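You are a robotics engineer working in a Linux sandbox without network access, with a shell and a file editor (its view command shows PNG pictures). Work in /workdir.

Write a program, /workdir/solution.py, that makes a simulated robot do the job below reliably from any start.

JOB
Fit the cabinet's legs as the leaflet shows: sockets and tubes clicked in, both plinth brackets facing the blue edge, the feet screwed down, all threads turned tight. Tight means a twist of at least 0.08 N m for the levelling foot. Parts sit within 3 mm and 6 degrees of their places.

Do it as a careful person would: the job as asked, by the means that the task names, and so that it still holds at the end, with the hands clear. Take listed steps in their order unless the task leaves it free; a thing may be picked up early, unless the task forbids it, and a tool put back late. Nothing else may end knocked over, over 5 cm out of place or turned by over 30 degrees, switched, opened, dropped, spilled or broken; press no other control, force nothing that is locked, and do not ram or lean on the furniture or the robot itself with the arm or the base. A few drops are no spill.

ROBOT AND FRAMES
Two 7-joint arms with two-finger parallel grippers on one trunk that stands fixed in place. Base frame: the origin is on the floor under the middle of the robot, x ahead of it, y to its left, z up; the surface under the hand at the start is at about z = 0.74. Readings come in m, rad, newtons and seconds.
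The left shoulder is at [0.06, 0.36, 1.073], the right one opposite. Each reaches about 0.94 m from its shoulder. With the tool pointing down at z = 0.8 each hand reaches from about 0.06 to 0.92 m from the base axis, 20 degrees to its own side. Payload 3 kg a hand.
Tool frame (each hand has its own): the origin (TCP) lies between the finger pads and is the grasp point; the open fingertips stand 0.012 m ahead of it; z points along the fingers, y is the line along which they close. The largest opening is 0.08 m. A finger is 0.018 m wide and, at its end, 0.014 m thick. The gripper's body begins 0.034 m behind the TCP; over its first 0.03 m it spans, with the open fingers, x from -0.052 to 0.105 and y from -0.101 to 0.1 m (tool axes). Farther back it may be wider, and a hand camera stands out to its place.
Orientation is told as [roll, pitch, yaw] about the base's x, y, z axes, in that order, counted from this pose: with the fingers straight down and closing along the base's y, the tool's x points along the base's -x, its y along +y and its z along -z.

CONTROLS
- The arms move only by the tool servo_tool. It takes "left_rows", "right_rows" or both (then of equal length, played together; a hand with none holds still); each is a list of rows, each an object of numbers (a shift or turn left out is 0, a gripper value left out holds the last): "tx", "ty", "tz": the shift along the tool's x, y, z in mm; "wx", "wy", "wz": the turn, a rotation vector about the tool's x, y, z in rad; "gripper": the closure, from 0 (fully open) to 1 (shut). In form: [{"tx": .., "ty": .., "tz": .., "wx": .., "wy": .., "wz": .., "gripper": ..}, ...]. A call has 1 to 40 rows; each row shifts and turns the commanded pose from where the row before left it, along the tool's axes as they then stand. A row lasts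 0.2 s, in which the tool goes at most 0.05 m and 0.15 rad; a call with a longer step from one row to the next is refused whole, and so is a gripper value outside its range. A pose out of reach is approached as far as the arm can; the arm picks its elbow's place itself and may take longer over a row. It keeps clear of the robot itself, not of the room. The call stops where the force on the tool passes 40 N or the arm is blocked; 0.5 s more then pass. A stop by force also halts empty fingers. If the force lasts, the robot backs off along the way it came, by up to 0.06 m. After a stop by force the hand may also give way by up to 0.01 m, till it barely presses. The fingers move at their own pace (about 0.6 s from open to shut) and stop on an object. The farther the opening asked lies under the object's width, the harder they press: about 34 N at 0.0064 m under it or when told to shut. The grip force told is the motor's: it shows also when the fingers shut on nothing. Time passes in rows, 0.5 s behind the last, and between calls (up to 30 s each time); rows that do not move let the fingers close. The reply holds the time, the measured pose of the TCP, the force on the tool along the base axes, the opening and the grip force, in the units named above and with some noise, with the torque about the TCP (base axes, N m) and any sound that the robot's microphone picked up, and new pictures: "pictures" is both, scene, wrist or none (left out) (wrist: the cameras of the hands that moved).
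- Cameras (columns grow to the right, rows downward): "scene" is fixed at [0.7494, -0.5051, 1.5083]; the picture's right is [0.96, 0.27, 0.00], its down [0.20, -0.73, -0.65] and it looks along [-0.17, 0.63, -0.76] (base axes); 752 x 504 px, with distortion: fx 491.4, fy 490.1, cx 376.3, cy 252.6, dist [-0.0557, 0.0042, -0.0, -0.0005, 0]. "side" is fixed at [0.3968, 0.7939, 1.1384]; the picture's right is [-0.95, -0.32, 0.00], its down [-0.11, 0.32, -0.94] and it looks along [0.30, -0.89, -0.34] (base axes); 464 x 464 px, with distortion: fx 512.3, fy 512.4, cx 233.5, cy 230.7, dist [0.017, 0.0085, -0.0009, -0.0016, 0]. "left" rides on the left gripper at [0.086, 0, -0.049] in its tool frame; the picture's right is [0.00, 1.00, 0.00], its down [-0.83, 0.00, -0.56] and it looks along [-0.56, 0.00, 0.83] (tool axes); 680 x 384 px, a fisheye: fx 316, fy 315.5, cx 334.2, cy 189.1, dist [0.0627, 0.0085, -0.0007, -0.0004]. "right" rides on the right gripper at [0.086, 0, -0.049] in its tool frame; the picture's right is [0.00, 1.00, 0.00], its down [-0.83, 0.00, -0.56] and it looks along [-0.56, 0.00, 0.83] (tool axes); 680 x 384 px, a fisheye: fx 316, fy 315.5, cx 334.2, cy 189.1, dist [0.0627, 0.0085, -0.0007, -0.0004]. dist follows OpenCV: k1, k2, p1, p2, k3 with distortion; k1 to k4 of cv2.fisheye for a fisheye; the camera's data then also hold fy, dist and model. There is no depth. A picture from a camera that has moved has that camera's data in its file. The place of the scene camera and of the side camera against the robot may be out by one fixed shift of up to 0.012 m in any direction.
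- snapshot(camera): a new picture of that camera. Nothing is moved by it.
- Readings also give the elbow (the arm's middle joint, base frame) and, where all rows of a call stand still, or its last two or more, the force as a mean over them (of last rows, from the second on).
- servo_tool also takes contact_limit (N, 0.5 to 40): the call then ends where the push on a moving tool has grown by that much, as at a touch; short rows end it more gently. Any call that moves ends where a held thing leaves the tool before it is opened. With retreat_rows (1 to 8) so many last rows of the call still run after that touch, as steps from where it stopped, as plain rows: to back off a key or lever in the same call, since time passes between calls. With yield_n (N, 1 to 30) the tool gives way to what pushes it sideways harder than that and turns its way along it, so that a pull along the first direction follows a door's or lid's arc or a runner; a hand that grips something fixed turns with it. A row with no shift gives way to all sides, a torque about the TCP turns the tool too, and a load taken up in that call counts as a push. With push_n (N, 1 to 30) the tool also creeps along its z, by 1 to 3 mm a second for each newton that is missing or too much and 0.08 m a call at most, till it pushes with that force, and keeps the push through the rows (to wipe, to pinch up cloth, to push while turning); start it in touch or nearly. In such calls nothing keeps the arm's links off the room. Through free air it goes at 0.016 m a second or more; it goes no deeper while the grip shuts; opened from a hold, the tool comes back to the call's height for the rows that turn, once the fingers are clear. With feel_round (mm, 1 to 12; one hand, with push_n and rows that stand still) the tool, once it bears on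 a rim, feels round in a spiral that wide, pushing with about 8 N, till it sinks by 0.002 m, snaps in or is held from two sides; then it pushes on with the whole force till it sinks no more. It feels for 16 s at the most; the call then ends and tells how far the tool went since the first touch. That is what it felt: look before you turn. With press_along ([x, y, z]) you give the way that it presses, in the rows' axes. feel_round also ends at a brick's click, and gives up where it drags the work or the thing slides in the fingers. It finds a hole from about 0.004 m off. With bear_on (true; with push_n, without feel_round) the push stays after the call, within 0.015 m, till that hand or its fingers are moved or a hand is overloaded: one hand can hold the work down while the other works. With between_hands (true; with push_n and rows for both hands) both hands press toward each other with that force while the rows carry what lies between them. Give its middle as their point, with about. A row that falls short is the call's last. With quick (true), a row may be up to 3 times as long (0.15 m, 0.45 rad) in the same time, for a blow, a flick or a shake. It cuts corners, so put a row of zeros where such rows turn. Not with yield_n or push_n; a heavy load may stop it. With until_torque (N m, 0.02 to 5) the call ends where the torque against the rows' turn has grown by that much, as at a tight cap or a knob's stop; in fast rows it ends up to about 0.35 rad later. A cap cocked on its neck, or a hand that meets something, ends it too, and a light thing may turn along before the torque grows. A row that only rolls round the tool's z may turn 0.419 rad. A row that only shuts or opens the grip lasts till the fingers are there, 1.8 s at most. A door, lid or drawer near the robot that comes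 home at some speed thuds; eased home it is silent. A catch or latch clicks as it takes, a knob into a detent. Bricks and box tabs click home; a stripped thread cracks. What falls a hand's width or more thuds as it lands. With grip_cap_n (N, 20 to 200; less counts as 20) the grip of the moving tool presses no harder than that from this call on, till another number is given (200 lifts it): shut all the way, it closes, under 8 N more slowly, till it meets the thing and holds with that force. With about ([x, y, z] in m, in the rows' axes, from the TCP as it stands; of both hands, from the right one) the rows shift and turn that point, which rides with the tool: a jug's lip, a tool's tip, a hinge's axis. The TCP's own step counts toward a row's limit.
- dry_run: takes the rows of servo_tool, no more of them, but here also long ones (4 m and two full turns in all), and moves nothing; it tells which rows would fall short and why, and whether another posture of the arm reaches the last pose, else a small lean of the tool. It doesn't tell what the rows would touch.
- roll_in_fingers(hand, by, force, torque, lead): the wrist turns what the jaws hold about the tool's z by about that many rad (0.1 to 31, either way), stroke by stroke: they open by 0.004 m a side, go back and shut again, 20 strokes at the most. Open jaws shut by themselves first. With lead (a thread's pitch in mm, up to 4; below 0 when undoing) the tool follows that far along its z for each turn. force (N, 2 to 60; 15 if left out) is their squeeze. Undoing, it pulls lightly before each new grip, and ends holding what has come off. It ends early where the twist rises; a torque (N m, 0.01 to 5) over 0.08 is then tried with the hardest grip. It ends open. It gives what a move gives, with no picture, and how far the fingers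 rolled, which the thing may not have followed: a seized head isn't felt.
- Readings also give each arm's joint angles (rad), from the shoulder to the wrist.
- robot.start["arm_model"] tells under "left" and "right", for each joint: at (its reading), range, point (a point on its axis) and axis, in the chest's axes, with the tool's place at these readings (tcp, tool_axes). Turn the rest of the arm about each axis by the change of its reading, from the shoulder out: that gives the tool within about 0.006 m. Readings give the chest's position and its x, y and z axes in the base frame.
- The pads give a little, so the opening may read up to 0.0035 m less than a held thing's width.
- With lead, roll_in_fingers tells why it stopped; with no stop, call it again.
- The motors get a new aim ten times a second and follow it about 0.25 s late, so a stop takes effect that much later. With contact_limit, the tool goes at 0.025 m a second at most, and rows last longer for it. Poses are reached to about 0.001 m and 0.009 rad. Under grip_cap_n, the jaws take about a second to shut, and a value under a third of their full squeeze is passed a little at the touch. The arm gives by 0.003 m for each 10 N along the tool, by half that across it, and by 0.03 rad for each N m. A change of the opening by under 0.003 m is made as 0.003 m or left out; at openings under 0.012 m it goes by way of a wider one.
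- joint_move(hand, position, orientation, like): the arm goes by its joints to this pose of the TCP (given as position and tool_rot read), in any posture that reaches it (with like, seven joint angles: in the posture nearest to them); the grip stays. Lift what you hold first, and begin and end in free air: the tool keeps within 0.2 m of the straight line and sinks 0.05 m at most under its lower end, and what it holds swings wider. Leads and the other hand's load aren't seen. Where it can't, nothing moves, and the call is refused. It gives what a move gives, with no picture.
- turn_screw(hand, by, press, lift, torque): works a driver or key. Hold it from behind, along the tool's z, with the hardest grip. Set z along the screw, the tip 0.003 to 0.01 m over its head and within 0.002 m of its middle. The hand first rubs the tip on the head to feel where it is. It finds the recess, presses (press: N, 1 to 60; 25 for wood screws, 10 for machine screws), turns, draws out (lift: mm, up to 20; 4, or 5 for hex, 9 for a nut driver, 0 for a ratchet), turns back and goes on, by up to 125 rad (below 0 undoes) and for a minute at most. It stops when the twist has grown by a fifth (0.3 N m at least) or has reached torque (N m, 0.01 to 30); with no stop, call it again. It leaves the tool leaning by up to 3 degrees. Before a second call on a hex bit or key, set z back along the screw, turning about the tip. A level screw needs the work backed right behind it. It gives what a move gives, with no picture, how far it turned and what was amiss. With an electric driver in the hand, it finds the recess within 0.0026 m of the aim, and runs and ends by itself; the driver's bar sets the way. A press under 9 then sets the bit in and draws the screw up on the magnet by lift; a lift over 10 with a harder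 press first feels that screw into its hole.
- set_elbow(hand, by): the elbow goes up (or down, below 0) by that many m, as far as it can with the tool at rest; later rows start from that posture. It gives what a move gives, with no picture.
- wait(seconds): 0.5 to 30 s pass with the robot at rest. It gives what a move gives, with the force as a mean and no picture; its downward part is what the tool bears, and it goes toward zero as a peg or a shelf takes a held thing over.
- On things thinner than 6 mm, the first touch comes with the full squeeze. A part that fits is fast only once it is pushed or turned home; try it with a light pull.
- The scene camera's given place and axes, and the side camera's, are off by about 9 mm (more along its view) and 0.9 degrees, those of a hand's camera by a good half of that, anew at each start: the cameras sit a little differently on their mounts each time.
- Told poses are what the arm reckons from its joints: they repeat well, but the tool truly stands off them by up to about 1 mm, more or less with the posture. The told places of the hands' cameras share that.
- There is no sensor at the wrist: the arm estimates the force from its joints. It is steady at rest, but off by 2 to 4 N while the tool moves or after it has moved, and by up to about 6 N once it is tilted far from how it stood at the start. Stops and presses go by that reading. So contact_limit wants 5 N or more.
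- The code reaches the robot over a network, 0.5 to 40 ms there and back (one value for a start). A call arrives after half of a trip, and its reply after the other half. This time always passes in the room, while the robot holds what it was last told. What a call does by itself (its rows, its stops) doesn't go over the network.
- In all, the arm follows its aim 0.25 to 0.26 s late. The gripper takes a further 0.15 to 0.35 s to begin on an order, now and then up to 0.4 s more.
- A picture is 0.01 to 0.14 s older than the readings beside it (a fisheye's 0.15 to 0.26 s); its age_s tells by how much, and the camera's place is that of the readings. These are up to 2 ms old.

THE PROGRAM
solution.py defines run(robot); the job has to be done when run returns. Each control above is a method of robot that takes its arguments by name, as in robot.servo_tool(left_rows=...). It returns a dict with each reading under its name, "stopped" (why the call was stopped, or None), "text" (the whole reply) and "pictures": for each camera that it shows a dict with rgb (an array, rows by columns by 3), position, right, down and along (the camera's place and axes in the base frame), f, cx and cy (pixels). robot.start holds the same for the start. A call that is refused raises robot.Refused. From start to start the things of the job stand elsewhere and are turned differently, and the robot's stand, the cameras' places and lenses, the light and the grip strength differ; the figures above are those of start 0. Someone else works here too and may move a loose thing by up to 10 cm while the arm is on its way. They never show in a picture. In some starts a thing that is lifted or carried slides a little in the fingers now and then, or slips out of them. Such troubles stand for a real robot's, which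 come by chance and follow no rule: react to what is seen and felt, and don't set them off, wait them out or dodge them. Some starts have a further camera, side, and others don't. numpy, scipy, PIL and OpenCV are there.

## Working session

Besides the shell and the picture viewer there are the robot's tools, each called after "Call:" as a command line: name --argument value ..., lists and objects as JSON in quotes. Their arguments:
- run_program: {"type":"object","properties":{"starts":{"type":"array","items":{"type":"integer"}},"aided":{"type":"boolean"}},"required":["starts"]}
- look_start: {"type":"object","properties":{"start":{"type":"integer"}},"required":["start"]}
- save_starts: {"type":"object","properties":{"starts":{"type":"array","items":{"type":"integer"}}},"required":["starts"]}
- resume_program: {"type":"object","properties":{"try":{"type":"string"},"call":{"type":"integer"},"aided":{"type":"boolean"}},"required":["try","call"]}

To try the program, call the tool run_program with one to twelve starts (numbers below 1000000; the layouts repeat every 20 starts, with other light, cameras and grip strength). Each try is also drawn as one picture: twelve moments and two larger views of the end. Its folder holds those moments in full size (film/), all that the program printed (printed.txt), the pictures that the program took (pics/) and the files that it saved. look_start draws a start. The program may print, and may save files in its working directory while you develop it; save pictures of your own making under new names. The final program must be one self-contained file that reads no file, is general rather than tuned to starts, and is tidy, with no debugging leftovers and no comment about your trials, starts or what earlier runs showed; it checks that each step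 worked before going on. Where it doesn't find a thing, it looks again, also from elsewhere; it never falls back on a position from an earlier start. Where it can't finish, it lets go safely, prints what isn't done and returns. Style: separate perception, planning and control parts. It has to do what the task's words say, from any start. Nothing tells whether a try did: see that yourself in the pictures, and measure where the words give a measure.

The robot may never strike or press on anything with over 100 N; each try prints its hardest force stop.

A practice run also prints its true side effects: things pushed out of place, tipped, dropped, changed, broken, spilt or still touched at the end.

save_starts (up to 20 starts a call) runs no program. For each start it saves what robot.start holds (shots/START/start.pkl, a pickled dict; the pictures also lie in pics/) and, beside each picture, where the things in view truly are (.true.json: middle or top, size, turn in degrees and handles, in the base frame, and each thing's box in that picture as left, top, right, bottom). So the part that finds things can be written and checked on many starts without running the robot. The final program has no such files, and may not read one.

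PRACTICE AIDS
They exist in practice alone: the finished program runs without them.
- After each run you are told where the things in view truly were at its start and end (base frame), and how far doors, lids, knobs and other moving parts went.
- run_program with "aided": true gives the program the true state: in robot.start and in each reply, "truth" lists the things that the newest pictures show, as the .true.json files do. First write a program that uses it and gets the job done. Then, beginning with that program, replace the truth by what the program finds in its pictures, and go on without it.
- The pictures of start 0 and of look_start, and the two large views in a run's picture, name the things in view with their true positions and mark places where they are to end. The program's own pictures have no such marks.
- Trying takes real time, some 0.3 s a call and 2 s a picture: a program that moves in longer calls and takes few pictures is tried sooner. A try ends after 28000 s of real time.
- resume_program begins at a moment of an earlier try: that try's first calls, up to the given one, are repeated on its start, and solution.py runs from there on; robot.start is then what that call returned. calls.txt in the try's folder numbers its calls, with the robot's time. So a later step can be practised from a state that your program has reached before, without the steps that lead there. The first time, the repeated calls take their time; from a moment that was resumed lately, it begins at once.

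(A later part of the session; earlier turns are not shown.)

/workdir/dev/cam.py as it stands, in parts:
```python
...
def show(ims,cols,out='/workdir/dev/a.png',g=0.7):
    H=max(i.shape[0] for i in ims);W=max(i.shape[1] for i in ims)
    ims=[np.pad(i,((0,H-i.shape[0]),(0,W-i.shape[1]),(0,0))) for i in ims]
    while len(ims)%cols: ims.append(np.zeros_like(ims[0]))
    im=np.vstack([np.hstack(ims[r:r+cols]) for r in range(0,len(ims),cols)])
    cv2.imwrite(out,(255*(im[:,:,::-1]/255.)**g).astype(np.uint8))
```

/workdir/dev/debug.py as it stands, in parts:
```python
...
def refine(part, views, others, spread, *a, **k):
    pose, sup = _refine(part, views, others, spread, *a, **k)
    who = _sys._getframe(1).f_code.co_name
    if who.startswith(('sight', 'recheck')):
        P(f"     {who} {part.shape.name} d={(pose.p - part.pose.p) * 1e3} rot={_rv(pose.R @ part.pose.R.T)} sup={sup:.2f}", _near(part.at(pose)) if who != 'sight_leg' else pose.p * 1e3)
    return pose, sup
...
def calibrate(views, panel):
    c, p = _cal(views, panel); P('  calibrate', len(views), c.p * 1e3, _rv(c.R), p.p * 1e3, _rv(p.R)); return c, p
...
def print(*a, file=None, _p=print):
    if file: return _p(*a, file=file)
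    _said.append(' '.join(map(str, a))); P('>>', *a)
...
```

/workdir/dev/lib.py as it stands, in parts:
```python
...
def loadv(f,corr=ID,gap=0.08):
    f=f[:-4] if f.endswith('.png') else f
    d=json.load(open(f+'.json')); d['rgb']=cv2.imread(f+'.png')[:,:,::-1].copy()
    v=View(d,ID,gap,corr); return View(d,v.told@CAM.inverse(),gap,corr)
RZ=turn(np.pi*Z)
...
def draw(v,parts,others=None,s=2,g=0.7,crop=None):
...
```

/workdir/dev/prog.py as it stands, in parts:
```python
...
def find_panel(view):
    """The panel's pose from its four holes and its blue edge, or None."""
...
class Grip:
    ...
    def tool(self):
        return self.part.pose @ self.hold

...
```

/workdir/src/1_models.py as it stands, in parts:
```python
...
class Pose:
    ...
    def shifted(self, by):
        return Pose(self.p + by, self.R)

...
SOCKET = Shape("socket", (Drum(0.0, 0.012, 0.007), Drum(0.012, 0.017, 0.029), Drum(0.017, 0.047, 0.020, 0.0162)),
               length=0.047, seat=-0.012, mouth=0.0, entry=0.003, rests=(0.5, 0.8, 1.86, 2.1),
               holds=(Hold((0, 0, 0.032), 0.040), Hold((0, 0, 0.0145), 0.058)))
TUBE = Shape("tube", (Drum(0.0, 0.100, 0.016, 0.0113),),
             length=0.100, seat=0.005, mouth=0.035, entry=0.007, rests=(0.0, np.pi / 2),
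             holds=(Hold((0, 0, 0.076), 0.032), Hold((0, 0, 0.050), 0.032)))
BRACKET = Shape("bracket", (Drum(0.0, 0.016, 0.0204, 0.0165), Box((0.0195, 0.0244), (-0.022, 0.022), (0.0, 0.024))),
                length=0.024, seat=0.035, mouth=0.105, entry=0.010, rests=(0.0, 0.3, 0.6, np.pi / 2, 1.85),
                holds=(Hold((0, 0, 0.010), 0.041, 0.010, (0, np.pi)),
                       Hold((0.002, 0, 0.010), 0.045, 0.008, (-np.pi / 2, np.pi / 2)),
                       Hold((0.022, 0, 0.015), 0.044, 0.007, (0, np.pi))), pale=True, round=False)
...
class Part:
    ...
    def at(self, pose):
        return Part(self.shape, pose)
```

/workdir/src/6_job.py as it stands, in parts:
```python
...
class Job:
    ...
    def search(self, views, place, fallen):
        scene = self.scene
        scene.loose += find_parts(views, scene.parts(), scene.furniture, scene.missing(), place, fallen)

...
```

```bash
cd /workdir; for s in 1 2 3 4 5 6 7 8; do echo "--- $s"; grep -E "^>>|  plan .*None|fallen|False" runs/014_start$s/log.txt | cut -c1-170; done; grep -E "plan (fit|sett)|== fit" runs/014_start1/log.txt | cut -c1-150; grep -c dry runs/014_start*/log.txt; grep dry runs/014_start1/log.txt | cut -c1-170 | sort | uniq -c | sort -rn | head
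```

```text
--- 1
  plan fitting_plans 0.0s None
  plan setting_down_plans 0.0s None
== fit bracket leg 2 False calls 185 t 441.7
>> Not done: bracket on leg 2, foot on leg 2
--- 2
  plan fitting_plans 0.0s None
  plan setting_down_plans 0.1s None
== fit bracket leg 2 False calls 184 t 435.1
>> Not done: bracket on leg 2, foot on leg 2
--- 3
>> tube on leg 2: the tube is not where it was
  find_parts fallen 4 {'tube': 1} [716.  261.6 774.9] 4.0s
  find_parts fallen 7 {'tube': 1} [815.9 298.9 774.9] 2.2s
  plan fitting_plans 0.0s None
  plan setting_down_plans 0.0s None
== fit tube leg 4 False calls 170 t 408.1
>> Not done: tube on leg 4, foot on leg 4
--- 4
  plan fitting_plans 0.1s None
  plan setting_down_plans 0.0s None
== fit bracket leg 2 False calls 190 t 458.6
>> Not done: bracket on leg 2, foot on leg 2
--- 5
>> tube on leg 4: the tube is not where it was
  find_parts fallen 4 {'tube': 1} [715.5 261.2 775.8] 5.4s
  find_parts fallen 7 {'tube': 1} [815.6 298.4 775.8] 5.0s
  find_parts fallen 10 {'tube': 1} [515.6 298.4 775.8] 6.6s
  find_parts fallen 13 {'tube': 1} [665.6  48.4 775.8] 8.3s
  find_parts fallen 15 {'tube': 1} [815.6  48.4 775.8] 8.7s
  find_parts fallen 19 {'tube': 1} [665.6 498.4 775.8] 11.6s
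  find_parts fallen 22 {'tube': 1} [815.6 498.4 775.8] 10.8s
  find_parts fallen 26 {'tube': 1} [515.6  48.4 775.8] 14.7s
  find_parts fallen 29 {'tube': 1} [515.6 498.4 775.8] 15.4s
  find_parts fallen 33 {} [ 665.6 -201.6  775.8] 0.0s
>> All four legs are fitted.
--- 6
>> tube on leg 4: the tube is not where it was
  find_parts fallen 4 {'tube': 1} [713.8 261.7 775.1] 4.2s
  find_parts fallen 7 {'tube': 1, 'bracket': 1} [814.6 298.5 775.1] 13.5s
  plan fitting_plans 0.0s None
  plan setting_down_plans 0.0s None
== fit tube leg 2 False calls 168 t 434.8
  plan working_plans 0.1s None
>> bracket on leg 1: no room to work on the bracket
  find_parts fallen 4 {} [577.6 -50.8 775.1] 0.0s
>> Not done: tube on leg 2, bracket on leg 2, foot on leg 2
--- 7
>> tube on leg 4: the tube is not where it was
  find_parts fallen 4 {'tube': 1} [714.5 263.8 774.8] 5.9s
  find_parts fallen 7 {'tube': 1} [815.2 299.7 774.8] 2.1s
  plan fitting_plans 0.1s None
  plan setting_down_plans 0.1s None
== fit tube leg 2 False calls 171 t 419.5
>> bracket on leg 1: the bracket is not seen on leg 1
  find_parts fallen 4 {} [576.4 -50.1 774.8] 0.0s
>> Not done: tube on leg 2, bracket on leg 2, foot on leg 2
--- 8
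>> tube on leg 4: the tube is not where it was
  find_parts fallen 3 {'tube': 1} [717.2 261.5 775.8] 3.3s
  find_parts fallen 6 {'tube': 1} [816.  298.9 775.8] 5.5s
  find_parts fallen 9 {'tube': 1} [516.  298.9 775.8] 6.2s
  find_parts fallen 12 {} [666.   48.9 775.8] 0.0s
>> All four legs are fitted.
  plan fitting_plans 14.6s ('right', array([539.6, 262.5, 759.9]), 'tilt 0 lean 0 skew 0 w 40')
== fit socket leg 3 True calls 49 t 128.6
  plan fitting_plans 3.2s ('left', array([629.6, 262.5, 759.7]), 'tilt 0 lean 0 skew 0 w 40')
== fit socket leg 1 True calls 69 t 169.5
  plan fitting_plans 0.3s ('left', array([629.7, 352.5, 759.9]), 'tilt 0 lean 0 skew 0 w 40')
== fit socket leg 4 True calls 86 t 203.9
  plan fitting_plans 0.3s ('left', array([539.6, 352.5, 760. ]), 'tilt 0 lean 0 skew 0 w 40')
== fit socket leg 2 True calls 101 t 235.0
  plan fitting_plans 5.2s ('right', array([ 714.8, -163.7,  757.2]), 'tilt 0 lean 0 skew 0 w 32')
== fit tube leg 3 True calls 118 t 283.1
  plan fitting_plans 4.0s ('left', array([714.7, 262.4, 757.6]), 'tilt 0 lean 0 skew 0 w 32')
== fit tube leg 4 True calls 138 t 334.8
  plan fitting_plans 3.6s ('right', array([ 714.9, -253.7,  756.9]), 'tilt 0 lean 0 skew 0 w 32')
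== fit tube leg 1 True calls 157 t 385.3
  plan fitting_plans 2.6s ('left', array([714.9, 352.5, 757.7]), 'tilt 0 lean 0 skew 0 w 32')
== fit tube leg 2 True calls 175 t 418.8
  plan fitting_plans 0.1s ('left', array([789.8, 307.4, 757.6]), 'tilt 0 lean 0 skew 0 w 41')
== fit bracket leg 1 True calls 185 t 441.7
  plan fitting_plans 0.0s None
  plan setting_down_plans 0.0s None
== fit bracket leg 2 False calls 185 t 441.7
  plan fitting_plans 0.8s ('left', array([ 539.8, -163.7,  758.3]), 'tilt 0 lean 0 skew 0 w 56')
== fit foot leg 4 True calls 205 t 571.6
  plan fitting_plans 4.6s ('right', array([ 629.8, -163.8,  758. ]), 'tilt 0 lean 0 skew 0 w 56')
== fit foot leg 3 True calls 226 t 710.6
  plan fitting_plans 0.4s ('right', array([ 539.9, -253.7,  758.2]), 'tilt 0 lean 0 skew 0 w 56')
== fit foot leg 1 True calls 246 t 861.1
runs/014_start1/log.txt:0
runs/014_start2/log.txt:0
runs/014_start3/log.txt:0
runs/014_start4/log.txt:0
runs/014_start5/log.txt:0
runs/014_start6/log.txt:0
runs/014_start7/log.txt:0
runs/014_start8/log.txt:0
```

```bash
cd /workdir && for s in 1 2 4; do grep -E "found bracket" runs/014_start$s/log.txt; done; for s in 3 5 6 7 8; do echo "--- $s"; grep -B4 -A30 "the tube is not where" runs/014_start$s/log.txt | grep -E "sight_part|found|recheck tube|move<approach" | head -7| cut -c1-170; done
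```

```text
     found bracket [789.8 307.4 757.6] tilt 0 true-fit [-1.8  0.6  0.4] tilt 0 yaw -90.0
     found bracket [ 943.7 -135.4  830. ] tilt 0 true-fit [-155.7  -72.6  -72. ] tilt 0 yaw -90.0
     found bracket [790.1 306.5 757.8] tilt 0 true-fit [-2.1  1.5  0.2] tilt 0 yaw -90.0
     found bracket [915.  255.5 777.3] tilt 0 true-fit [-127.    52.5  -19.3] tilt 0 yaw -90.0
     found bracket [782.3 175.  751.6] tilt 0 true-fit [  5.7 133.    6.4] tilt 0 yaw -90.0
     found bracket [789.5 307.5 757.6] tilt 0 true-fit [-1.5  0.5  0.4] tilt 0 yaw -90.0
--- 3
 321.4 l move<approach          p=[716.  261.6 896.2] r=[ 0.   0.1 -4.7] F=[-0.5 -0.8  1. ] g=54.0 q=[ 0.6 -0.4  0.9  0.3]   PIC
     sight_part tube d=[2.7 0.2 0. ] rot=[0.  0.  0.2] sup=0.14 true-fit [-3.5 90.8  1.1] tilt 0 yaw -90.0
     recheck tube d=[-0.1 -1.9  1.2] rot=[0. 0. 0.] sup=0.07 true-fit [-0.7 92.9 -0.1] tilt 0 yaw -90.0
     recheck tube d=[-0.1 -0.4  0.4] rot=[0.  0.  4.4] sup=0.93 true-fit [-0.7  1.4  0.7] tilt 0 yaw -90.0
     recheck tube d=[ 0.3  0.2 -0.4] rot=[0.  0.  2.3] sup=0.91 true-fit [-1.   1.2  1.1] tilt 0 yaw -90.0
     found tube [880.9 143.5 760. ] tilt 30 true-fit [-150.6 -195.1   27.6] tilt 0 yaw -89.0
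 369.6 l move<approach          p=[716.5 352.1 895.6] r=[ 0.2 -0.1 -6.3] F=[ 0.6 -0.6  0.5] g=54.0 q=[ 0.7 -0.6  0.9  0.2]   PIC
--- 5
 327.0 l move<approach          p=[715.5 261.2 896.3] r=[-0.3 -0.1 -2.6] F=[1.  0.7 0.7] g=54.4 q=[ 0.6 -0.4  0.9  0.4]   PIC
     sight_part tube d=[ 6.1 -0.5  0. ] rot=[0.  0.  0.1] sup=0.13 true-fit [-6.7 92.1  0.2] tilt 0 yaw -90.0
     recheck tube d=[ 0.2 -0.1  0.1] rot=[0. 0. 5.] sup=0.90 true-fit [-0.6  1.6  0. ] tilt 0 yaw -90.0
     recheck tube d=[0.5 1.8 6.3] rot=[0. 0. 0.] sup=0.07 true-fit [-1.1 89.8 -6.1] tilt 0 yaw -90.0
     recheck tube d=[-0.   0.  -0.1] rot=[0.  0.  2.2] sup=0.90 true-fit [-0.5  1.6  0.2] tilt 0 yaw -90.0
--- 6
 329.7 l move<approach          p=[713.8 261.7 896.9] r=[-0.1 -0.1 -6.9] F=[-0.9 -2.3  2.6] g=54.3 q=[ 0.6 -0.4  0.9  0.3]   PIC
     sight_part tube d=[5.4 3.6 0. ] rot=[0. 0. 0.] sup=0.13 true-fit [-5.4 87.9  0.8] tilt 0 yaw -90.0
     recheck tube d=[-0.3 -1.2  1.4] rot=[ 0.  0. -0.] sup=0.09 true-fit [ 0.3 92.7 -0.7] tilt 0 yaw -90.0
     recheck tube d=[0.  0.  0.5] rot=[ 0.   0.  -0.5] sup=0.92 true-fit [-0.2  1.6  0.3] tilt 0 yaw -90.0
     recheck tube d=[ 0.   0.  -0.2] rot=[0. 0. 2.] sup=0.93 true-fit [-0.2  1.5  0.5] tilt 0 yaw -90.0
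     found tube [947.   88.  845.9] tilt 134 true-fit [-156.1 -142.5   19.6] tilt 0 yaw -103.0
     found bracket [940.6 152.8 836.3] tilt 73 true-fit [-153.8  143.7  -69.8] tilt 0 yaw -90.0
--- 7
 333.6 l move<approach          p=[714.5 263.8 897.4] r=[ 0.3 -0.1 -4.8] F=[0.2 1.2 0.3] g=54.5 q=[ 0.6 -0.5  0.9  0.3]   PIC
     sight_part tube d=[6.1 1.7 0. ] rot=[ 0.  0. -0.] sup=0.11 true-fit [-6.4 88.6  1.1] tilt 0 yaw -90.0
     recheck tube d=[ 0.1 -1.1 -2.4] rot=[ 0.  0. -0.] sup=0.06 true-fit [-0.3 91.3  3.5] tilt 0 yaw -90.0
     recheck tube d=[ 0.4 -0.2  0.2] rot=[0.  0.  3.5] sup=0.92 true-fit [-0.9  0.4  0.8] tilt 0 yaw -90.0
     recheck tube d=[-0.1 -0.  -0.3] rot=[0. 0. 2.] sup=0.95 true-fit [-0.8  0.4  1.2] tilt 0 yaw -90.0
     found tube [890.4 -58.1 780.9] tilt 93 true-fit [-130.4  -41.6   52.9] tilt 0 yaw -92.0
 380.5 l move<approach          p=[715.8 352.7 895. ] r=[ 0.2 -0.2  4.2] F=[ 1.7  0.2 -0.6] g=53.9 q=[ 0.8 -0.6  0.9  0.4]   PIC
--- 8
 333.5 l move<approach          p=[717.2 261.5 896.6] r=[  0.    0.3 -11.8] F=[-0.6 -0.3  1.2] g=53.8 q=[ 0.5 -0.4  0.9  0.2]   PIC
     sight_part tube d=[0. 0. 0.] rot=[0. 0. 0.] sup=0.00 true-fit [-1.6 91.   0.6] tilt 0 yaw -90.0
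     recheck tube d=[-0.3 -0.1  0.6] rot=[0.  0.  0.3] sup=0.86 true-fit [-1.6  0.8  0. ] tilt 0 yaw -90.0
     recheck tube d=[1.1 1.6 5.7] rot=[0. 0. 0.] sup=0.07 true-fit [-2.7 89.4 -5.2] tilt 0 yaw -90.0
     recheck tube d=[ 0.  -0.1 -0.2] rot=[0.  0.  2.4] sup=0.89 true-fit [-1.6  0.8  0.2] tilt 0 yaw -90.0
     found tube [ 715.  -164.1  757.4] tilt 0 true-fit [-0.   1.1  0.6] tilt 0 yaw -90.0
 419.0 l move<approach          p=[716.7 351.5 896.1] r=[-0.2 -0.2  1.8] F=[-0.6 -2.   1.4] g=53.8 q=[ 0.8 -0.6  0.9  0.4]   PIC
```

```bash
cd /workdir && for s in 3 8; do echo "--- $s"; grep -E "found tube|plan fitting.* w 32|== fit tube" runs/014_start$s/log.txt | cut -c1-150; done; grep -B3 -A14 "no room to work" runs/014_start6/log.txt | cut -c1-170 | head -24;  grep -B16 "not seen on leg" runs/014_start7/log.txt | cut -c1-170 | head -20
```

```text
--- 3
     found tube [715.8 262.  756.9] tilt 0 true-fit [-0.8  1.   1.1] tilt 0 yaw -90.0
     found tube [715.8 352.  756.8] tilt 0 true-fit [-0.8  1.   1.2] tilt 0 yaw -90.0
     found tube [715.8 261.9 756.9] tilt 0 true-fit [-0.8  1.1  1.1] tilt 0 yaw -90.0
     found tube [ 716.  -164.2  756.8] tilt 0 true-fit [-1.   1.2  1.2] tilt 0 yaw -90.0
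  plan fitting_plans 4.7s ('right', array([ 716. , -164.2,  756.8]), 'tilt 0 lean 0 skew 0 w 32')
== fit tube leg 3 True calls 120 t 283.9
  plan fitting_plans 3.9s ('left', array([715.8, 261.9, 756.9]), 'tilt 0 lean 0 skew 0 w 32')
== fit tube leg 1 True calls 137 t 318.2
  plan fitting_plans 0.3s ('left', array([715.8, 262. , 756.9]), 'tilt 0 lean 0 skew 0 w 32')
     found tube [880.9 143.5 760. ] tilt 30 true-fit [-150.6 -195.1   27.6] tilt 0 yaw -89.0
  plan fitting_plans 5.2s ('left', array([716. , 351.8, 756.9]), 'tilt 0 lean 0 skew 0 w 32')
== fit tube leg 2 True calls 170 t 408.1
== fit tube leg 4 False calls 170 t 408.1
--- 8
     found tube [716.6 262.2 757.4] tilt 0 true-fit [-1.6  0.8  0.6] tilt 0 yaw -90.0
     found tube [716.9 352.4 757.4] tilt 0 true-fit [-1.9  0.6  0.6] tilt 0 yaw -90.0
     found tube [716.6 262.  757.4] tilt 0 true-fit [-1.6  1.   0.6] tilt 0 yaw -90.0
     found tube [ 715.7 -253.8  757.7] tilt 0 true-fit [-0.7  0.8  0.3] tilt 0 yaw -90.0
  plan fitting_plans 3.5s ('right', array([ 715.7, -253.8,  757.7]), 'tilt 0 lean 0 skew 0 w 32')
== fit tube leg 3 True calls 124 t 280.9
  plan fitting_plans 4.2s ('left', array([716.6, 262.2, 757.4]), 'tilt 0 lean 0 skew 0 w 32')
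== fit tube leg 1 True calls 142 t 330.2
  plan fitting_plans 0.3s ('left', array([716.6, 262. , 757.4]), 'tilt 0 lean 0 skew 0 w 32')
     found tube [ 715.  -164.1  757.4] tilt 0 true-fit [-0.   1.1  0.6] tilt 0 yaw -90.0
  plan fitting_plans 1.4s ('left', array([716.6, 352.2, 757.8]), 'tilt 0 lean 0 skew 0 w 32')
== fit tube leg 4 True calls 188 t 444.7
  plan fitting_plans 3.2s ('right', array([ 715. , -164.1,  757.4]), 'tilt 0 lean 0 skew 0 w 32')
== fit tube leg 2 True calls 205 t 478.7
     sight_entered bracket d=[-0.3  2.3  0.4] rot=[0.  0.  5.9] sup=0.08 true-fit [ -2.6  -1.7 -65.5] tilt 0 yaw -89.0
     entered bracket over seat [-2.6  1.2  4.7] yaw -0.6 true-fit [-0.3 -0.6 -3.8] tilt 0 yaw -89.0
  plan working_plans 0.1s None
!! SETBACK square no room to work on the bracket
>> bracket on leg 1: no room to work on the bracket
 460.4 l set_gap<recover        p=[577.7 -50.7 906.5] r=[-0.1  3.  -6.7] F=[-2.4  0.2 -0.3] g=78.1 q=[ 0.8 -0.5  1.   0.9]   
 462.7 l creep<recover          p=[580.1 -50.5 947.2] r=[-0.2  2.9 -6.7] F=[-2.1  0.2  0.2] g=78.1 q=[ 0.8 -0.5  1.1  0.8]   
 465.0 l move<look_round        p=[ 607.   -59.9 1016.2] r=[  0.1  21.2 -19.1] F=[-2.7 -1.6  0.6] g=78.1 q=[ 0.8 -0.4  1.8  0.5]   PIC
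 467.7 l move<look_round        p=[453.1  -6.4 980.7] r=[  0.  -18.7 -19.4] F=[-0.3  1.6  0.6] g=78.1 q=[ 1.2 -0.3  0.4  0.6]   PIC
 471.2 l move<look_round        p=[ 519.3 -117.6 1002. ] r=[-0.1 -7.5 49.8] F=[ 0.1 -1.4 -0.3] g=78.1 q=[ 0.8 -0.6  1.2  2. ]   PIC
 476.0 l move<look_round        p=[ 575.5   38.6 1001.2] r=[ -0.2  -7.6 -88.1] F=[-0.7 -0.6  0.7] g=78.1 q=[ 1.4 -0.8  1.1 -0.5]   PIC
     recheck foot d=[0.1 0.5 1. ] rot=[ 0.  0. -0.] sup=0.80 true-fit [ 0.5  0.7 -1.1] tilt 0 yaw -90.0
     recheck foot d=[-0.1  0.5  1.2] rot=[0. 0. 0.] sup=0.89 true-fit [ 0.8  0.9 -1.1] tilt 0 yaw -90.0
     recheck bracket d=[ 1.8 -1.5 -3.6] rot=[0.  0.  2.3] sup=0.73 true-fit [-2.1  0.9 -0.2] tilt 0 yaw -89.0
  find_parts  4 {} [577.6 -50.8 775.1] 0.0s
  find_parts fallen 4 {} [577.6 -50.8 775.1] 0.0s
== fit bracket leg 1 True calls 190 t 476.0
  plan fitting_plans 0.7s ('left', array([ 539.5, -163.7,  759.1]), 'tilt 0 lean 0 skew 0 w 56')
 479.5 l move<approach          p=[ 540.2 -164.   888.5] r=[  0.2  -0.1 -53.8] F=[-2.   1.1  0.5] g=78.1 q=[ 1.  -0.8  1.1  0.3]   PIC
 441.4 r settle_at<lead_in      p=[575.2 -49.6 904.1] r=[-0.3  1.7 -0.4] F=[-0.4  0.2 -0.5] g=39.4 q=[ 0.1 -0.1  0.8  0.6]   
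 461.7 r feel_in<lead_in        p=[576.8 -50.8 847. ] r=[-0.1 -0.2 -4.1] F=[-0.7 -2.5  9. ] g=39.4 q=[ 0.1 -0.1  0.6  0.7]   
 463.2 r set_gap<let_go         p=[576.6 -50.9 847. ] r=[-0.1 -0.2 -4.1] F=[-1.9  1.4 -1. ] g=63.5 q=[ 0.1 -0.1  0.6  0.7]   
 464.8 r let_go<lead_in         p=[575.7 -49.2 902.2] r=[-0.3  0.5 -4.1] F=[-0.9  0.5 -0.2] g=63.5 q=[ 0.1 -0.1  0.8  0.7]   PIC
     sight_entered bracket d=[-0.7 -0.4  1.5] rot=[-0.   0.   0.2] sup=0.44 true-fit [-1.9 -0.4 -0.2] tilt 0 yaw -93.0
     sight_entered bracket d=[-0.8 -0.3 -4.3] rot=[-0.   0.   0.2] sup=0.43 true-fit [-1.8 -0.4 -0.5] tilt 0 yaw -93.0
     sight_entered bracket d=[ 0.6 -1.4 -3.9] rot=[ 0. -0. -1.] sup=0.24 true-fit [-3.2  0.6 -6.9] tilt 0 yaw -93.0
     sight_entered bracket d=[ 1.2 -1.3  1.2] rot=[-0.   0.   4.8] sup=0.14 true-fit [ -3.8   0.5 -18. ] tilt 0 yaw -93.0
     sight_entered bracket d=[ 0.7 -2.1 -1. ] rot=[ 0.  -0.  -0.5] sup=0.13 true-fit [ -3.4   1.3 -21.8] tilt 0 yaw -93.0
     sight_entered bracket d=[-2.2 -1.2  3.9] rot=[ 0.  -0.  -7.4] sup=0.14 true-fit [ -0.5   0.4 -32.7] tilt 0 yaw -93.0
     sight_entered bracket d=[-1.6 -0.4  0.1] rot=[-0.  0.  0.] sup=0.20 true-fit [ -1.   -0.4 -34.8] tilt 0 yaw -93.0
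     sight_entered bracket d=[ 0.4 -0.  -4.3] rot=[-0.   0.   1.9] sup=0.13 true-fit [ -3.1  -0.7 -36.4] tilt 0 yaw -93.0
     sight_entered bracket d=[-0.4  0.2  0.6] rot=[-0.   0.   2.4] sup=0.11 true-fit [ -2.2  -1.  -47.3] tilt 0 yaw -93.0
     sight_entered bracket d=[ 3.4 -0.8 -3.2] rot=[-0.   0.   3.4] sup=0.22 true-fit [ -6.    0.  -49.6] tilt 0 yaw -93.0
     sight_entered bracket d=[ 2.1 -0.  -3.8] rot=[-0.   0.   3.4] sup=0.12 true-fit [ -4.7  -0.8 -55. ] tilt 0 yaw -93.0
     sight_entered bracket d=[-0.2 -0.4  3.1] rot=[ 0.  -0.  -3.1] sup=0.15 true-fit [ -2.5  -0.4 -67.9] tilt 0 yaw -93.0
!! SETBACK bring the bracket is not seen on leg 1
>> bracket on leg 1: the bracket is not seen on leg 1
```

```bash
cd /workdir && for s in 1 2 3 4 5 6 7 8; do echo "--- $s"; grep -E "sight_hold" runs/014_start$s/log.txt | python3 -c "
import sys,re,numpy as np
for l in sys.stdin:
    v=[np.array(x.split(),float) for x in re.findall(r'\[([^\]]*)\]',l)]; sup=float(re.search(r'sup=(\S+)',l)[1])
    if np.abs(v[0]).max()>2 or np.abs(v[1]).max()>1.6 or sup<0.55: print(l.rstrip()[16:])
"; done; cat runs/014_start*/log.txt | grep -E "sight_(part|leg|hold)" | awk '{k=$1" "$2; match($0,/sup=[0-9.]+/); s=substr($0,RSTART+4,4)+0; n[k]++; t[k]+=s; if(!(k in m)||s<m[k])m[k]=s} END{for(k in n)print k,n[k],t[k]/n[k],m[k]}'|sort; grep -h "feel_in" runs/014_start*/log.txt | wc -l;  grep -h -A1 "feel_in" runs/014_start*/log.txt | grep -c "go<\|lead_in<"; grep -h "entered bracket over\|entered foot over" runs/014_start[1-5]/log.txt | cut -c1-130 | head -40
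```

```text
--- 1
foot d=[-1.5 -1.8  4.1] rot=[ 1.1 -0.7 -0. ] sup=0.81 true-fit [ 2.3  3.  -3.6] tilt 0 yaw -81.0
--- 2
--- 3
bracket d=[-0.2  2.3  0.4] rot=[ 0.  -1.4  1.3] sup=0.57 true-fit [-2.8  1.6  0.6] tilt 0 yaw -88.0
--- 4
foot d=[-1.4  0.8  3.1] rot=[-0.9 -0.9  0. ] sup=0.74 true-fit [ 2.4 -1.4 -3.7] tilt 0 yaw -77.0
--- 5
bracket d=[0.6 2.1 0.8] rot=[-0.  -1.2  1.6] sup=0.56 true-fit [-4.6  1.4 -0.8] tilt 0 yaw -88.0
bracket d=[ 1.5 -0.1 -0.6] rot=[ 0.3 -2.2 -7.3] sup=0.53 true-fit [-3.6  1.3  0.9] tilt 1 yaw -99.0
foot d=[-1.9  0.8  4. ] rot=[-1.1 -1.4  0.1] sup=0.82 true-fit [ 2.3 -0.8 -3.6] tilt 0 yaw -84.0
--- 6
bracket d=[ 1.6 -0.3  0.1] rot=[-0.1 -3.4  7. ] sup=0.61 true-fit [-2.9  0.6  0.5] tilt 2 yaw -82.0
foot d=[ 1.4  0.3 -3.1] rot=[-0.1 -0.5 -0. ] sup=0.72 true-fit [0.4 1.6 0.5] tilt 0 yaw -79.0
--- 7
bracket d=[ 1.4  0.2 -0.6] rot=[ 0.1 -1.9  0.1] sup=0.59 true-fit [-3.2  0.1  1.3] tilt 0 yaw -90.0
--- 8
foot d=[-2.1  1.8  4.1] rot=[-1.1 -1.2  0. ] sup=0.82 true-fit [ 1.4 -1.1 -4.4] tilt 0 yaw -88.0
sight_hold bracket 11 0.605455 0.53
sight_hold foot 26 0.765 0.65
sight_hold socket 32 0.992812 0.93
sight_hold tube 29 0.985517 0.88
sight_leg hole 32 1 1
sight_leg socket 29 1 1
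sight_leg tube 37 0.984324 0.88
sight_part bracket 11 0.791818 0.73
sight_part foot 52 0.848077 0.58
sight_part socket 32 0.962188 0.91
sight_part tube 34 0.796765 0
98
0
     entered bracket over seat [-1.3 -0.5  1.3] yaw -0.6 true-fit [-1.3  0.9 -0.7] tilt 0 yaw -90.0
     entered foot over seat [-0.3  1.3 14. ] yaw 89.2 true-fit [ 1.2  0.2 -0.4] tilt 0 yaw -82.0
     entered foot over seat [0.3 1.1 2.4] yaw 89.5 true-fit [-0.4  0.4 -0.8] tilt 0 yaw -79.0
     entered foot over seat [-0.5 -1.2 13.7] yaw 74.8 true-fit [ 0.3  0.7 -0.1] tilt 0 yaw -86.0
     entered foot over seat [-1.1 -2.   1.9] yaw 70.4 true-fit [ 0.9  1.6 -0.3] tilt 0 yaw -85.0
     entered foot over seat [-0.5  0.5 13.4] yaw -120.4 true-fit [0.3 0.2 0.2] tilt 0 yaw -81.0
     entered foot over seat [-1.  -0.3  1.8] yaw -121.5 true-fit [ 0.9  0.9 -0.2] tilt 0 yaw -78.0
     entered bracket over seat [-0.3 -0.6 -1.3] yaw -0.7 true-fit [-2.3  1.1  1.8] tilt 0 yaw -91.0
     entered foot over seat [-1.3  1.5 13.9] yaw 104.9 true-fit [ 1.   0.2 -0.4] tilt 0 yaw -67.0
     entered foot over seat [ 0.7 -0.6  1.8] yaw 104.8 true-fit [-0.9  2.3 -0.3] tilt 0 yaw -67.0
     entered foot over seat [-0.8 -0.8 13.7] yaw -120.2 true-fit [ 1.9  1.1 -0.3] tilt 0 yaw -105.0
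     entered foot over seat [-0.5 -1.2  2. ] yaw -118.8 true-fit [ 1.6  1.4 -0.5] tilt 0 yaw -104.0
     entered foot over seat [-0.4  0.5 13.2] yaw -105.1 true-fit [0.3 0.8 0.2] tilt 0 yaw -95.0
     entered foot over seat [-1.5 -0.8  2.5] yaw -106.5 true-fit [ 1.3  2.1 -1. ] tilt 0 yaw -93.0
     entered bracket over seat [ 1.5 -0.1 -0.6] yaw -2.8 true-fit [-3.6  1.1  1.8] tilt 0 yaw -93.0
     entered bracket over seat [ 1.1 -0.7 -1. ] yaw -0.1 true-fit [-4.3  1.   2.2] tilt 0 yaw -90.0
     entered foot over seat [-1.4 -0.4 14.1] yaw 89.0 true-fit [-0.1  1.8  0. ] tilt 0 yaw -94.0
     entered foot over seat [-2.  -1.1  1.7] yaw 88.8 true-fit [-0.5  1.5  0.4] tilt 0 yaw -93.0
     entered foot over seat [-0.7  0.1 13.5] yaw -90.0 true-fit [-0.5  0.9  0.6] tilt 0 yaw -70.0
     entered foot over seat [-1.9 -0.6  1.6] yaw -90.1 true-fit [0.7 1.6 0.6] tilt 0 yaw -67.0
     entered foot over seat [-1.3 -1.  14.1] yaw 74.6 true-fit [0.5 1.7 0.1] tilt 0 yaw -103.0
     entered foot over seat [-0.8 -0.3  2.1] yaw 69.9 true-fit [0.9 1.1 0.1] tilt 0 yaw -98.0
     entered bracket over seat [-0.1 -1.  -1.3] yaw 0.8 true-fit [-2.1 -0.3  2.1] tilt 0 yaw -89.0
     entered foot over seat [-0.8  1.4 14.4] yaw 105.2 true-fit [ 0.9 -0.4 -0.6] tilt 0 yaw -80.0
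     entered foot over seat [ 0.3 -0.   2.5] yaw 105.1 true-fit [-0.2  2.1 -0.7] tilt 0 yaw -78.0
     entered foot over seat [-1.9  0.3 14.3] yaw 120.2 true-fit [ 1.4  0.  -0.6] tilt 0 yaw -67.0
     entered foot over seat [-2.3 -0.5  2. ] yaw 122.7 true-fit [ 0.7 -0.2 -0.3] tilt 0 yaw -65.0
     entered foot over seat [-0.9 -0.3 13.8] yaw -120.2 true-fit [ 1.8  0.4 -0. ] tilt 0 yaw -82.0
     entered foot over seat [-1.5 -0.4  2. ] yaw -122.1 true-fit [ 1.5  0.4 -0.3] tilt 0 yaw -78.0
     entered bracket over seat [ 0.1 -1.2 -1.5] yaw -0.2 true-fit [-4.   1.2  1.7] tilt 0 yaw -90.0
     entered bracket over seat [-0.9 -0.2  2.3] yaw 1.0 true-fit [-1.7  2.2 -2.1] tilt 0 yaw -90.0
     entered foot over seat [ 0.4 -0.4 13.4] yaw 90.4 true-fit [-0.2  0.9 -0.2] tilt 0 yaw -81.0
     entered foot over seat [ 0.9 -0.4  1.2] yaw 90.3 true-fit [0.3 0.9 0.1] tilt 0 yaw -79.0
     entered foot over seat [-0.2 -0.  13.9] yaw -74.9 true-fit [ 0.5  2.1 -0.6] tilt 0 yaw -84.0
     entered foot over seat [-0.7  1.   1.6] yaw -77.3 true-fit [-0.   1.  -0.3] tilt 0 yaw -80.0
     entered foot over seat [-1.  -0.5 14. ] yaw 89.9 true-fit [-0.5  1.7 -0.7] tilt 0 yaw -77.0
     entered foot over seat [-2.4 -1.2  2.2] yaw 87.8 true-fit [ 0.9  2.4 -1. ] tilt 0 yaw -72.0
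     entered foot over seat [-1.3 -0.4 13.7] yaw -91.0 true-fit [ 0.7  1.5 -0.4] tilt 0 yaw -78.0
     entered foot over seat [-0.3 -0.3  1.8] yaw -95.5 true-fit [ 0.7  2.4 -0.6] tilt 0 yaw -76.0
```

```bash
cd /workdir/dev && cat >> lib.py <<'E'
import re
def runcal(R):
    out={}
    for side,l in zip(('left','right'),[l for l in open(R+'/log.txt') if 'calibrate' in l]):
        fs=sorted(glob.glob(R+f'/pics/*_{side}.png')); n=int(l.split()[1])
        V=[loadv(f) for f in fs[1:1+n]]
        out[side]=calibrate(V,find_panel(loadv(fs[0])) or Pose(np.array([.665,.05,.776]),RZ))+(V,)
    return out
def piclog(R):
    """[(file, log line, following lines)]"""
    fs=sorted(glob.glob(R+'/pics/*.png'),key=lambda f:int(os.path.basename(f).split('_')[0])); fs=[f for f in fs if '/000_' not in f]
    L=open(R+'/log.txt').read().split('\n'); idx=[i for i,l in enumerate(L) if l.rstrip().endswith('PIC')]
    assert len(fs)==len(idx),(len(fs),len(idx))
    return [(f,L[i],L[i+1:i+16]) for f,i in zip(fs,idx)]
def gapof(l): return float(re.search(r'g=(\S+)',l)[1])/1e3
E
cat > t11.py <<'E'
from lib import *
ims=[]
for s in (5,7,6):
    R=f'/workdir/runs/014_start{s}'; cal=runcal(R); n=0
    for f,l,nx in piclog(R):
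        if 'bracket' not in nx[0] or 'sight_part' in nx[0] or n>=2: continue
        side='left' if 'left' in f else 'right'; v=loadv(f,cal[side][0],gapof(l)); n+=1
        y=.15 if v.tool.p[1]>.05 else -.05; base=np.array([.575,y,.776])
        tp,_=refine(Part(TUBE,Pose(base+.005*Z)),[v],[Part(SOCKET,Pose(base-.012*Z))],(.004,.004,0,0,0,0),windows=(10,5,3,2))
        oth=[Part(TUBE,tp),Part(SOCKET,tp.shifted(-.017*Z))]
        if 'hold' in nx[0]:
            b=Part(BRACKET,Pose(v.tool(.02*Z),RZ)); p,sup=refine(b,[v],oth,(.004,.0007,.004,.005,.08,.1),v.tool.R,v.tool.p,windows=(12,6,3,2))
        else:
            b=Part(BRACKET,Pose(tp.p+.03*Z,RZ)); p,sup=refine(b,[v],oth,(.0005,.0005,.002,0,0,.1),windows=(10,5,3,2))
        print(s,(p.p-b.pose.p)*1e3,np.degrees(Rotation.from_matrix(p.R@RZ.T).as_rotvec()),sup,nx[0][-20:])
        ims.append(draw(v,[b.at(p)],oth,s=3,g=.8,crop=(p(.012*Z+.008*X),100)))
show(ims,3,g=1)
E
python3 t11.py
```

```text
5 [-0.07  0.99  1.73] [ 0.06 -1.17  1.78] 0.5550847457627118 .8] tilt 0 yaw -88.0
5 [ 1.48 -0.65 -3.13] [0.   0.   0.15] 0.6013986013986014 .9] tilt 0 yaw -90.0
7 [0.66 0.11 0.29] [ 0.11 -1.76 -0.02] 0.5847457627118644 .3] tilt 0 yaw -90.0
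7 [ 0.22 -0.25  0.87] [ 0.    0.   -3.19] 0.45394736842105265 .2] tilt 0 yaw -93.0
6 [ 0.88  0.34 -0.25] [ 0.03 -2.53  7.56] 0.5674418604651162 .5] tilt 2 yaw -82.0
6 [-0.63  0.84  1.37] [ 0.    0.   -0.31] 0.5170068027210885 .8] tilt 0 yaw -89.0
```

View /workdir/dev/a.png

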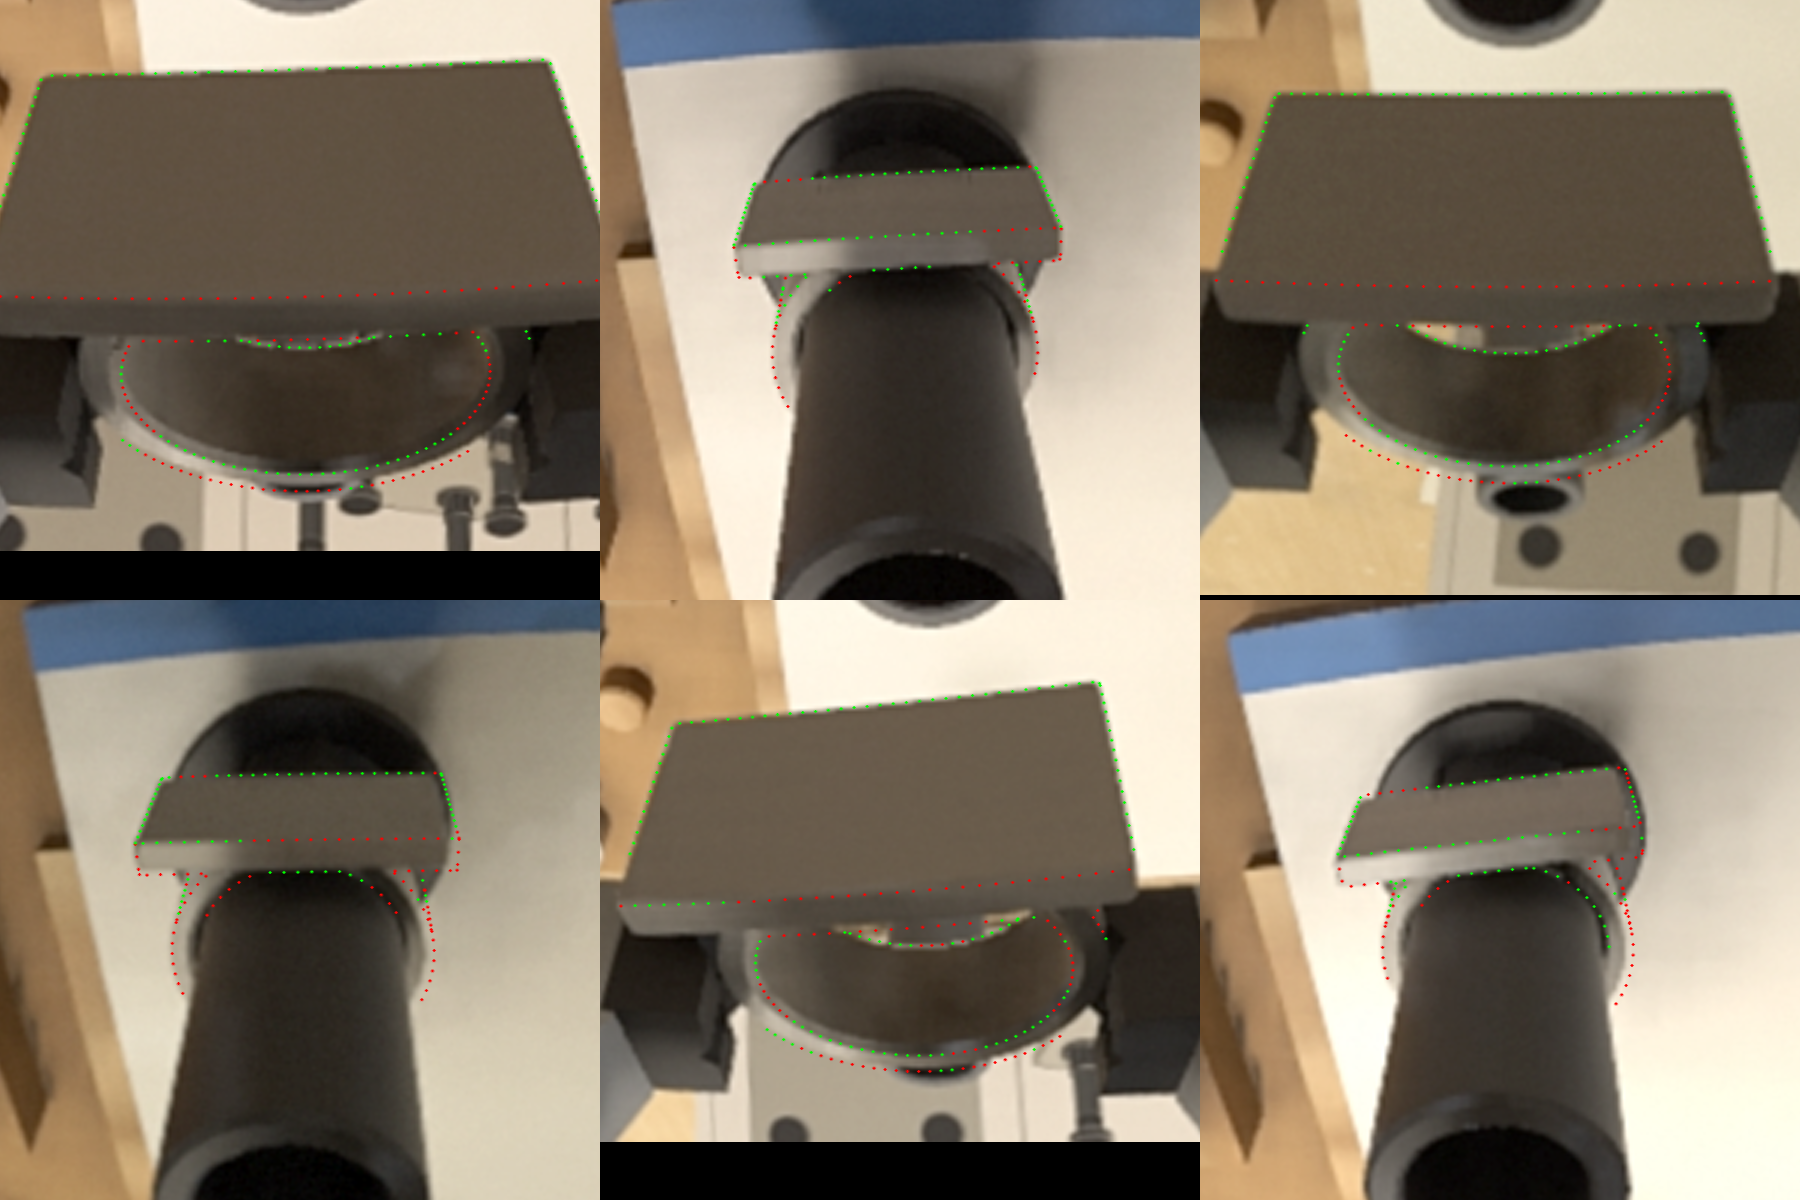

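```bash
cd /workdir && ls runs; grep -l "left the tool" runs/*/printed.txt runs/*/log.txt runs/*/calls.txt 2>/dev/null; for f in $(grep -l "left the tool" runs/*/log.txt runs/*/printed.txt 2>/dev/null | head -4); do echo "== $f"; grep -B3 -A1 "left the tool" $f | cut -c1-220 | head -14; done
```

```text
002_start0
003_start0
003_start1
003_start15
003_start6
004_start0
005_start0
006_start0
007_start0
008_start0
009_start1
009_start2
009_start3
009_start4
009_start5
009_start6
009_start7
009_start8
010_start0
010_start8
011_start0
012_start0
013_start0
013_start1
014_start1
014_start2
014_start3
014_start4
014_start5
014_start6
014_start7
014_start8
runs/009_start5/log.txt
runs/009_start6/log.txt
== runs/009_start5/log.txt
move   l 260.0 p=[ 539.8 -163.3  970.5] e=[-0.2 -0.3  0.5] r=[ 0.    -0.005  0.   ] F=[ 1.3  1.5 -0.5] Mz=0.03 g=80.0/0.0  
move   l 261.7 p=[ 540.1 -163.2  827. ] e=[ 0.1 -0.2 -0. ] r=[ 0.    -0.005  0.   ] F=[ 0.2 -0.7  1.1] Mz=0.29 g=80.0/0.0  
grip   l 263.5 p=[ 540.4 -163.1  827.2] e=[ 0.4 -0.1  0.2] r=[ 0.    -0.005  0.   ] F=[ 0.1 -0.1  0.9] Mz=0.29 g=55.9/41.3  
lift   l 265.6 p=[ 540.2 -162.9  985.3] e=[0.2 0.1 0.3] r=[ 0.    -0.002  0.   ] F=[0.2 0.2 0.2] Mz=0.17 g=40.0/0.0 stopped in row 8 (left hand): the held thing left the tool; the commanded pose is now the measured one [
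HELD lift foot [-1.200e+00 -1.000e-01 -1.583e+02] -87.0 1 0.04 SLID
== runs/009_start6/log.txt
move   r 7.8 p=[540.  262.9 969.9] e=[ 0.  -0.1 -0.1] r=[0. 0. 0.] F=[ 0.3 -0.9 -0.5] Mz=0.1 g=64.1/0.0  
move   r 9.5 p=[540.3 263.4 794.2] e=[0.3 0.4 1.2] r=[ 0.    -0.002  0.   ] F=[ 1.3  0.6 -0.1] Mz=0.03 g=64.1/0.0  
grip   r 11.1 p=[540.5 262.7 792.7] e=[ 0.5 -0.3 -0.3] r=[0.    0.    0.002] F=[ 1.5 -0.2  0.1] Mz=-0.02 g=40.0/39.4  
lift   r 12.3 p=[541.  262.3 869.3] e=[ 1.  -0.7 -0.7] r=[ 0.002 -0.002  0.002] F=[ 0.7  0.8 -1.3] Mz=0.01 g=30.0/0.2 stopped in row 4 (right hand): the held thing left the tool; the commanded pose is now the measured on
HELD lift socket [  0.    0.7 -76.3] -90.0 0 0.03 SLID
--
move   l 117.1 p=[715.4 353.2 970.1] e=[0.4 0.2 0.1] r=[-0.007  0.003 -0.002] F=[-0.6  0.3  0.8] Mz=-0.12 g=55.4/0.1  
move   l 118.7 p=[715.3 352.3 835.1] e=[ 0.3 -0.7  0.1] r=[-0.007  0.003 -0.002] F=[0.9 0.  1.5] Mz=0.13 g=55.4/0.1  
grip   l 120.0 p=[715.1 352.3 834.7] e=[ 0.1 -0.7 -0.3] r=[-0.007  0.003 -0.002] F=[0.9 0.5 0.9] Mz=0.13 g=31.9/38.5  
lift   l 121.1 p=[715.  352.5 932.1] e=[  0.   -0.5 -37.9] r=[-0.007  0.001 -0.002] F=[-1.1 -0.7  1.8] Mz=-0.04 g=0.0/25.8 stopped in row 4 (left hand): the held thing left the tool; the commanded pose is now the measure
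HELD lift tube [  0.    0.5 -97.1] -90.0 0 0.0 SLID
--
move   r 287.7 p=[ 540.4 -252.2  970.5] e=[ 0.4 -0.2  0.5] r=[0.004 0.005 0.002] F=[0.3 0.8 0.2] Mz=0.18 g=80.1/0.0  ['stops so far: 2, the hardest at 45 N']
move   r 289.2 p=[ 540.4 -252.6  827.7] e=[ 0.4 -0.6  0.7] r=[0.004 0.005 0.002] F=[-0.7  0.9  0. ] Mz=-0.07 g=80.1/0.2  ['stops so far: 2, the hardest at 45 N']
```

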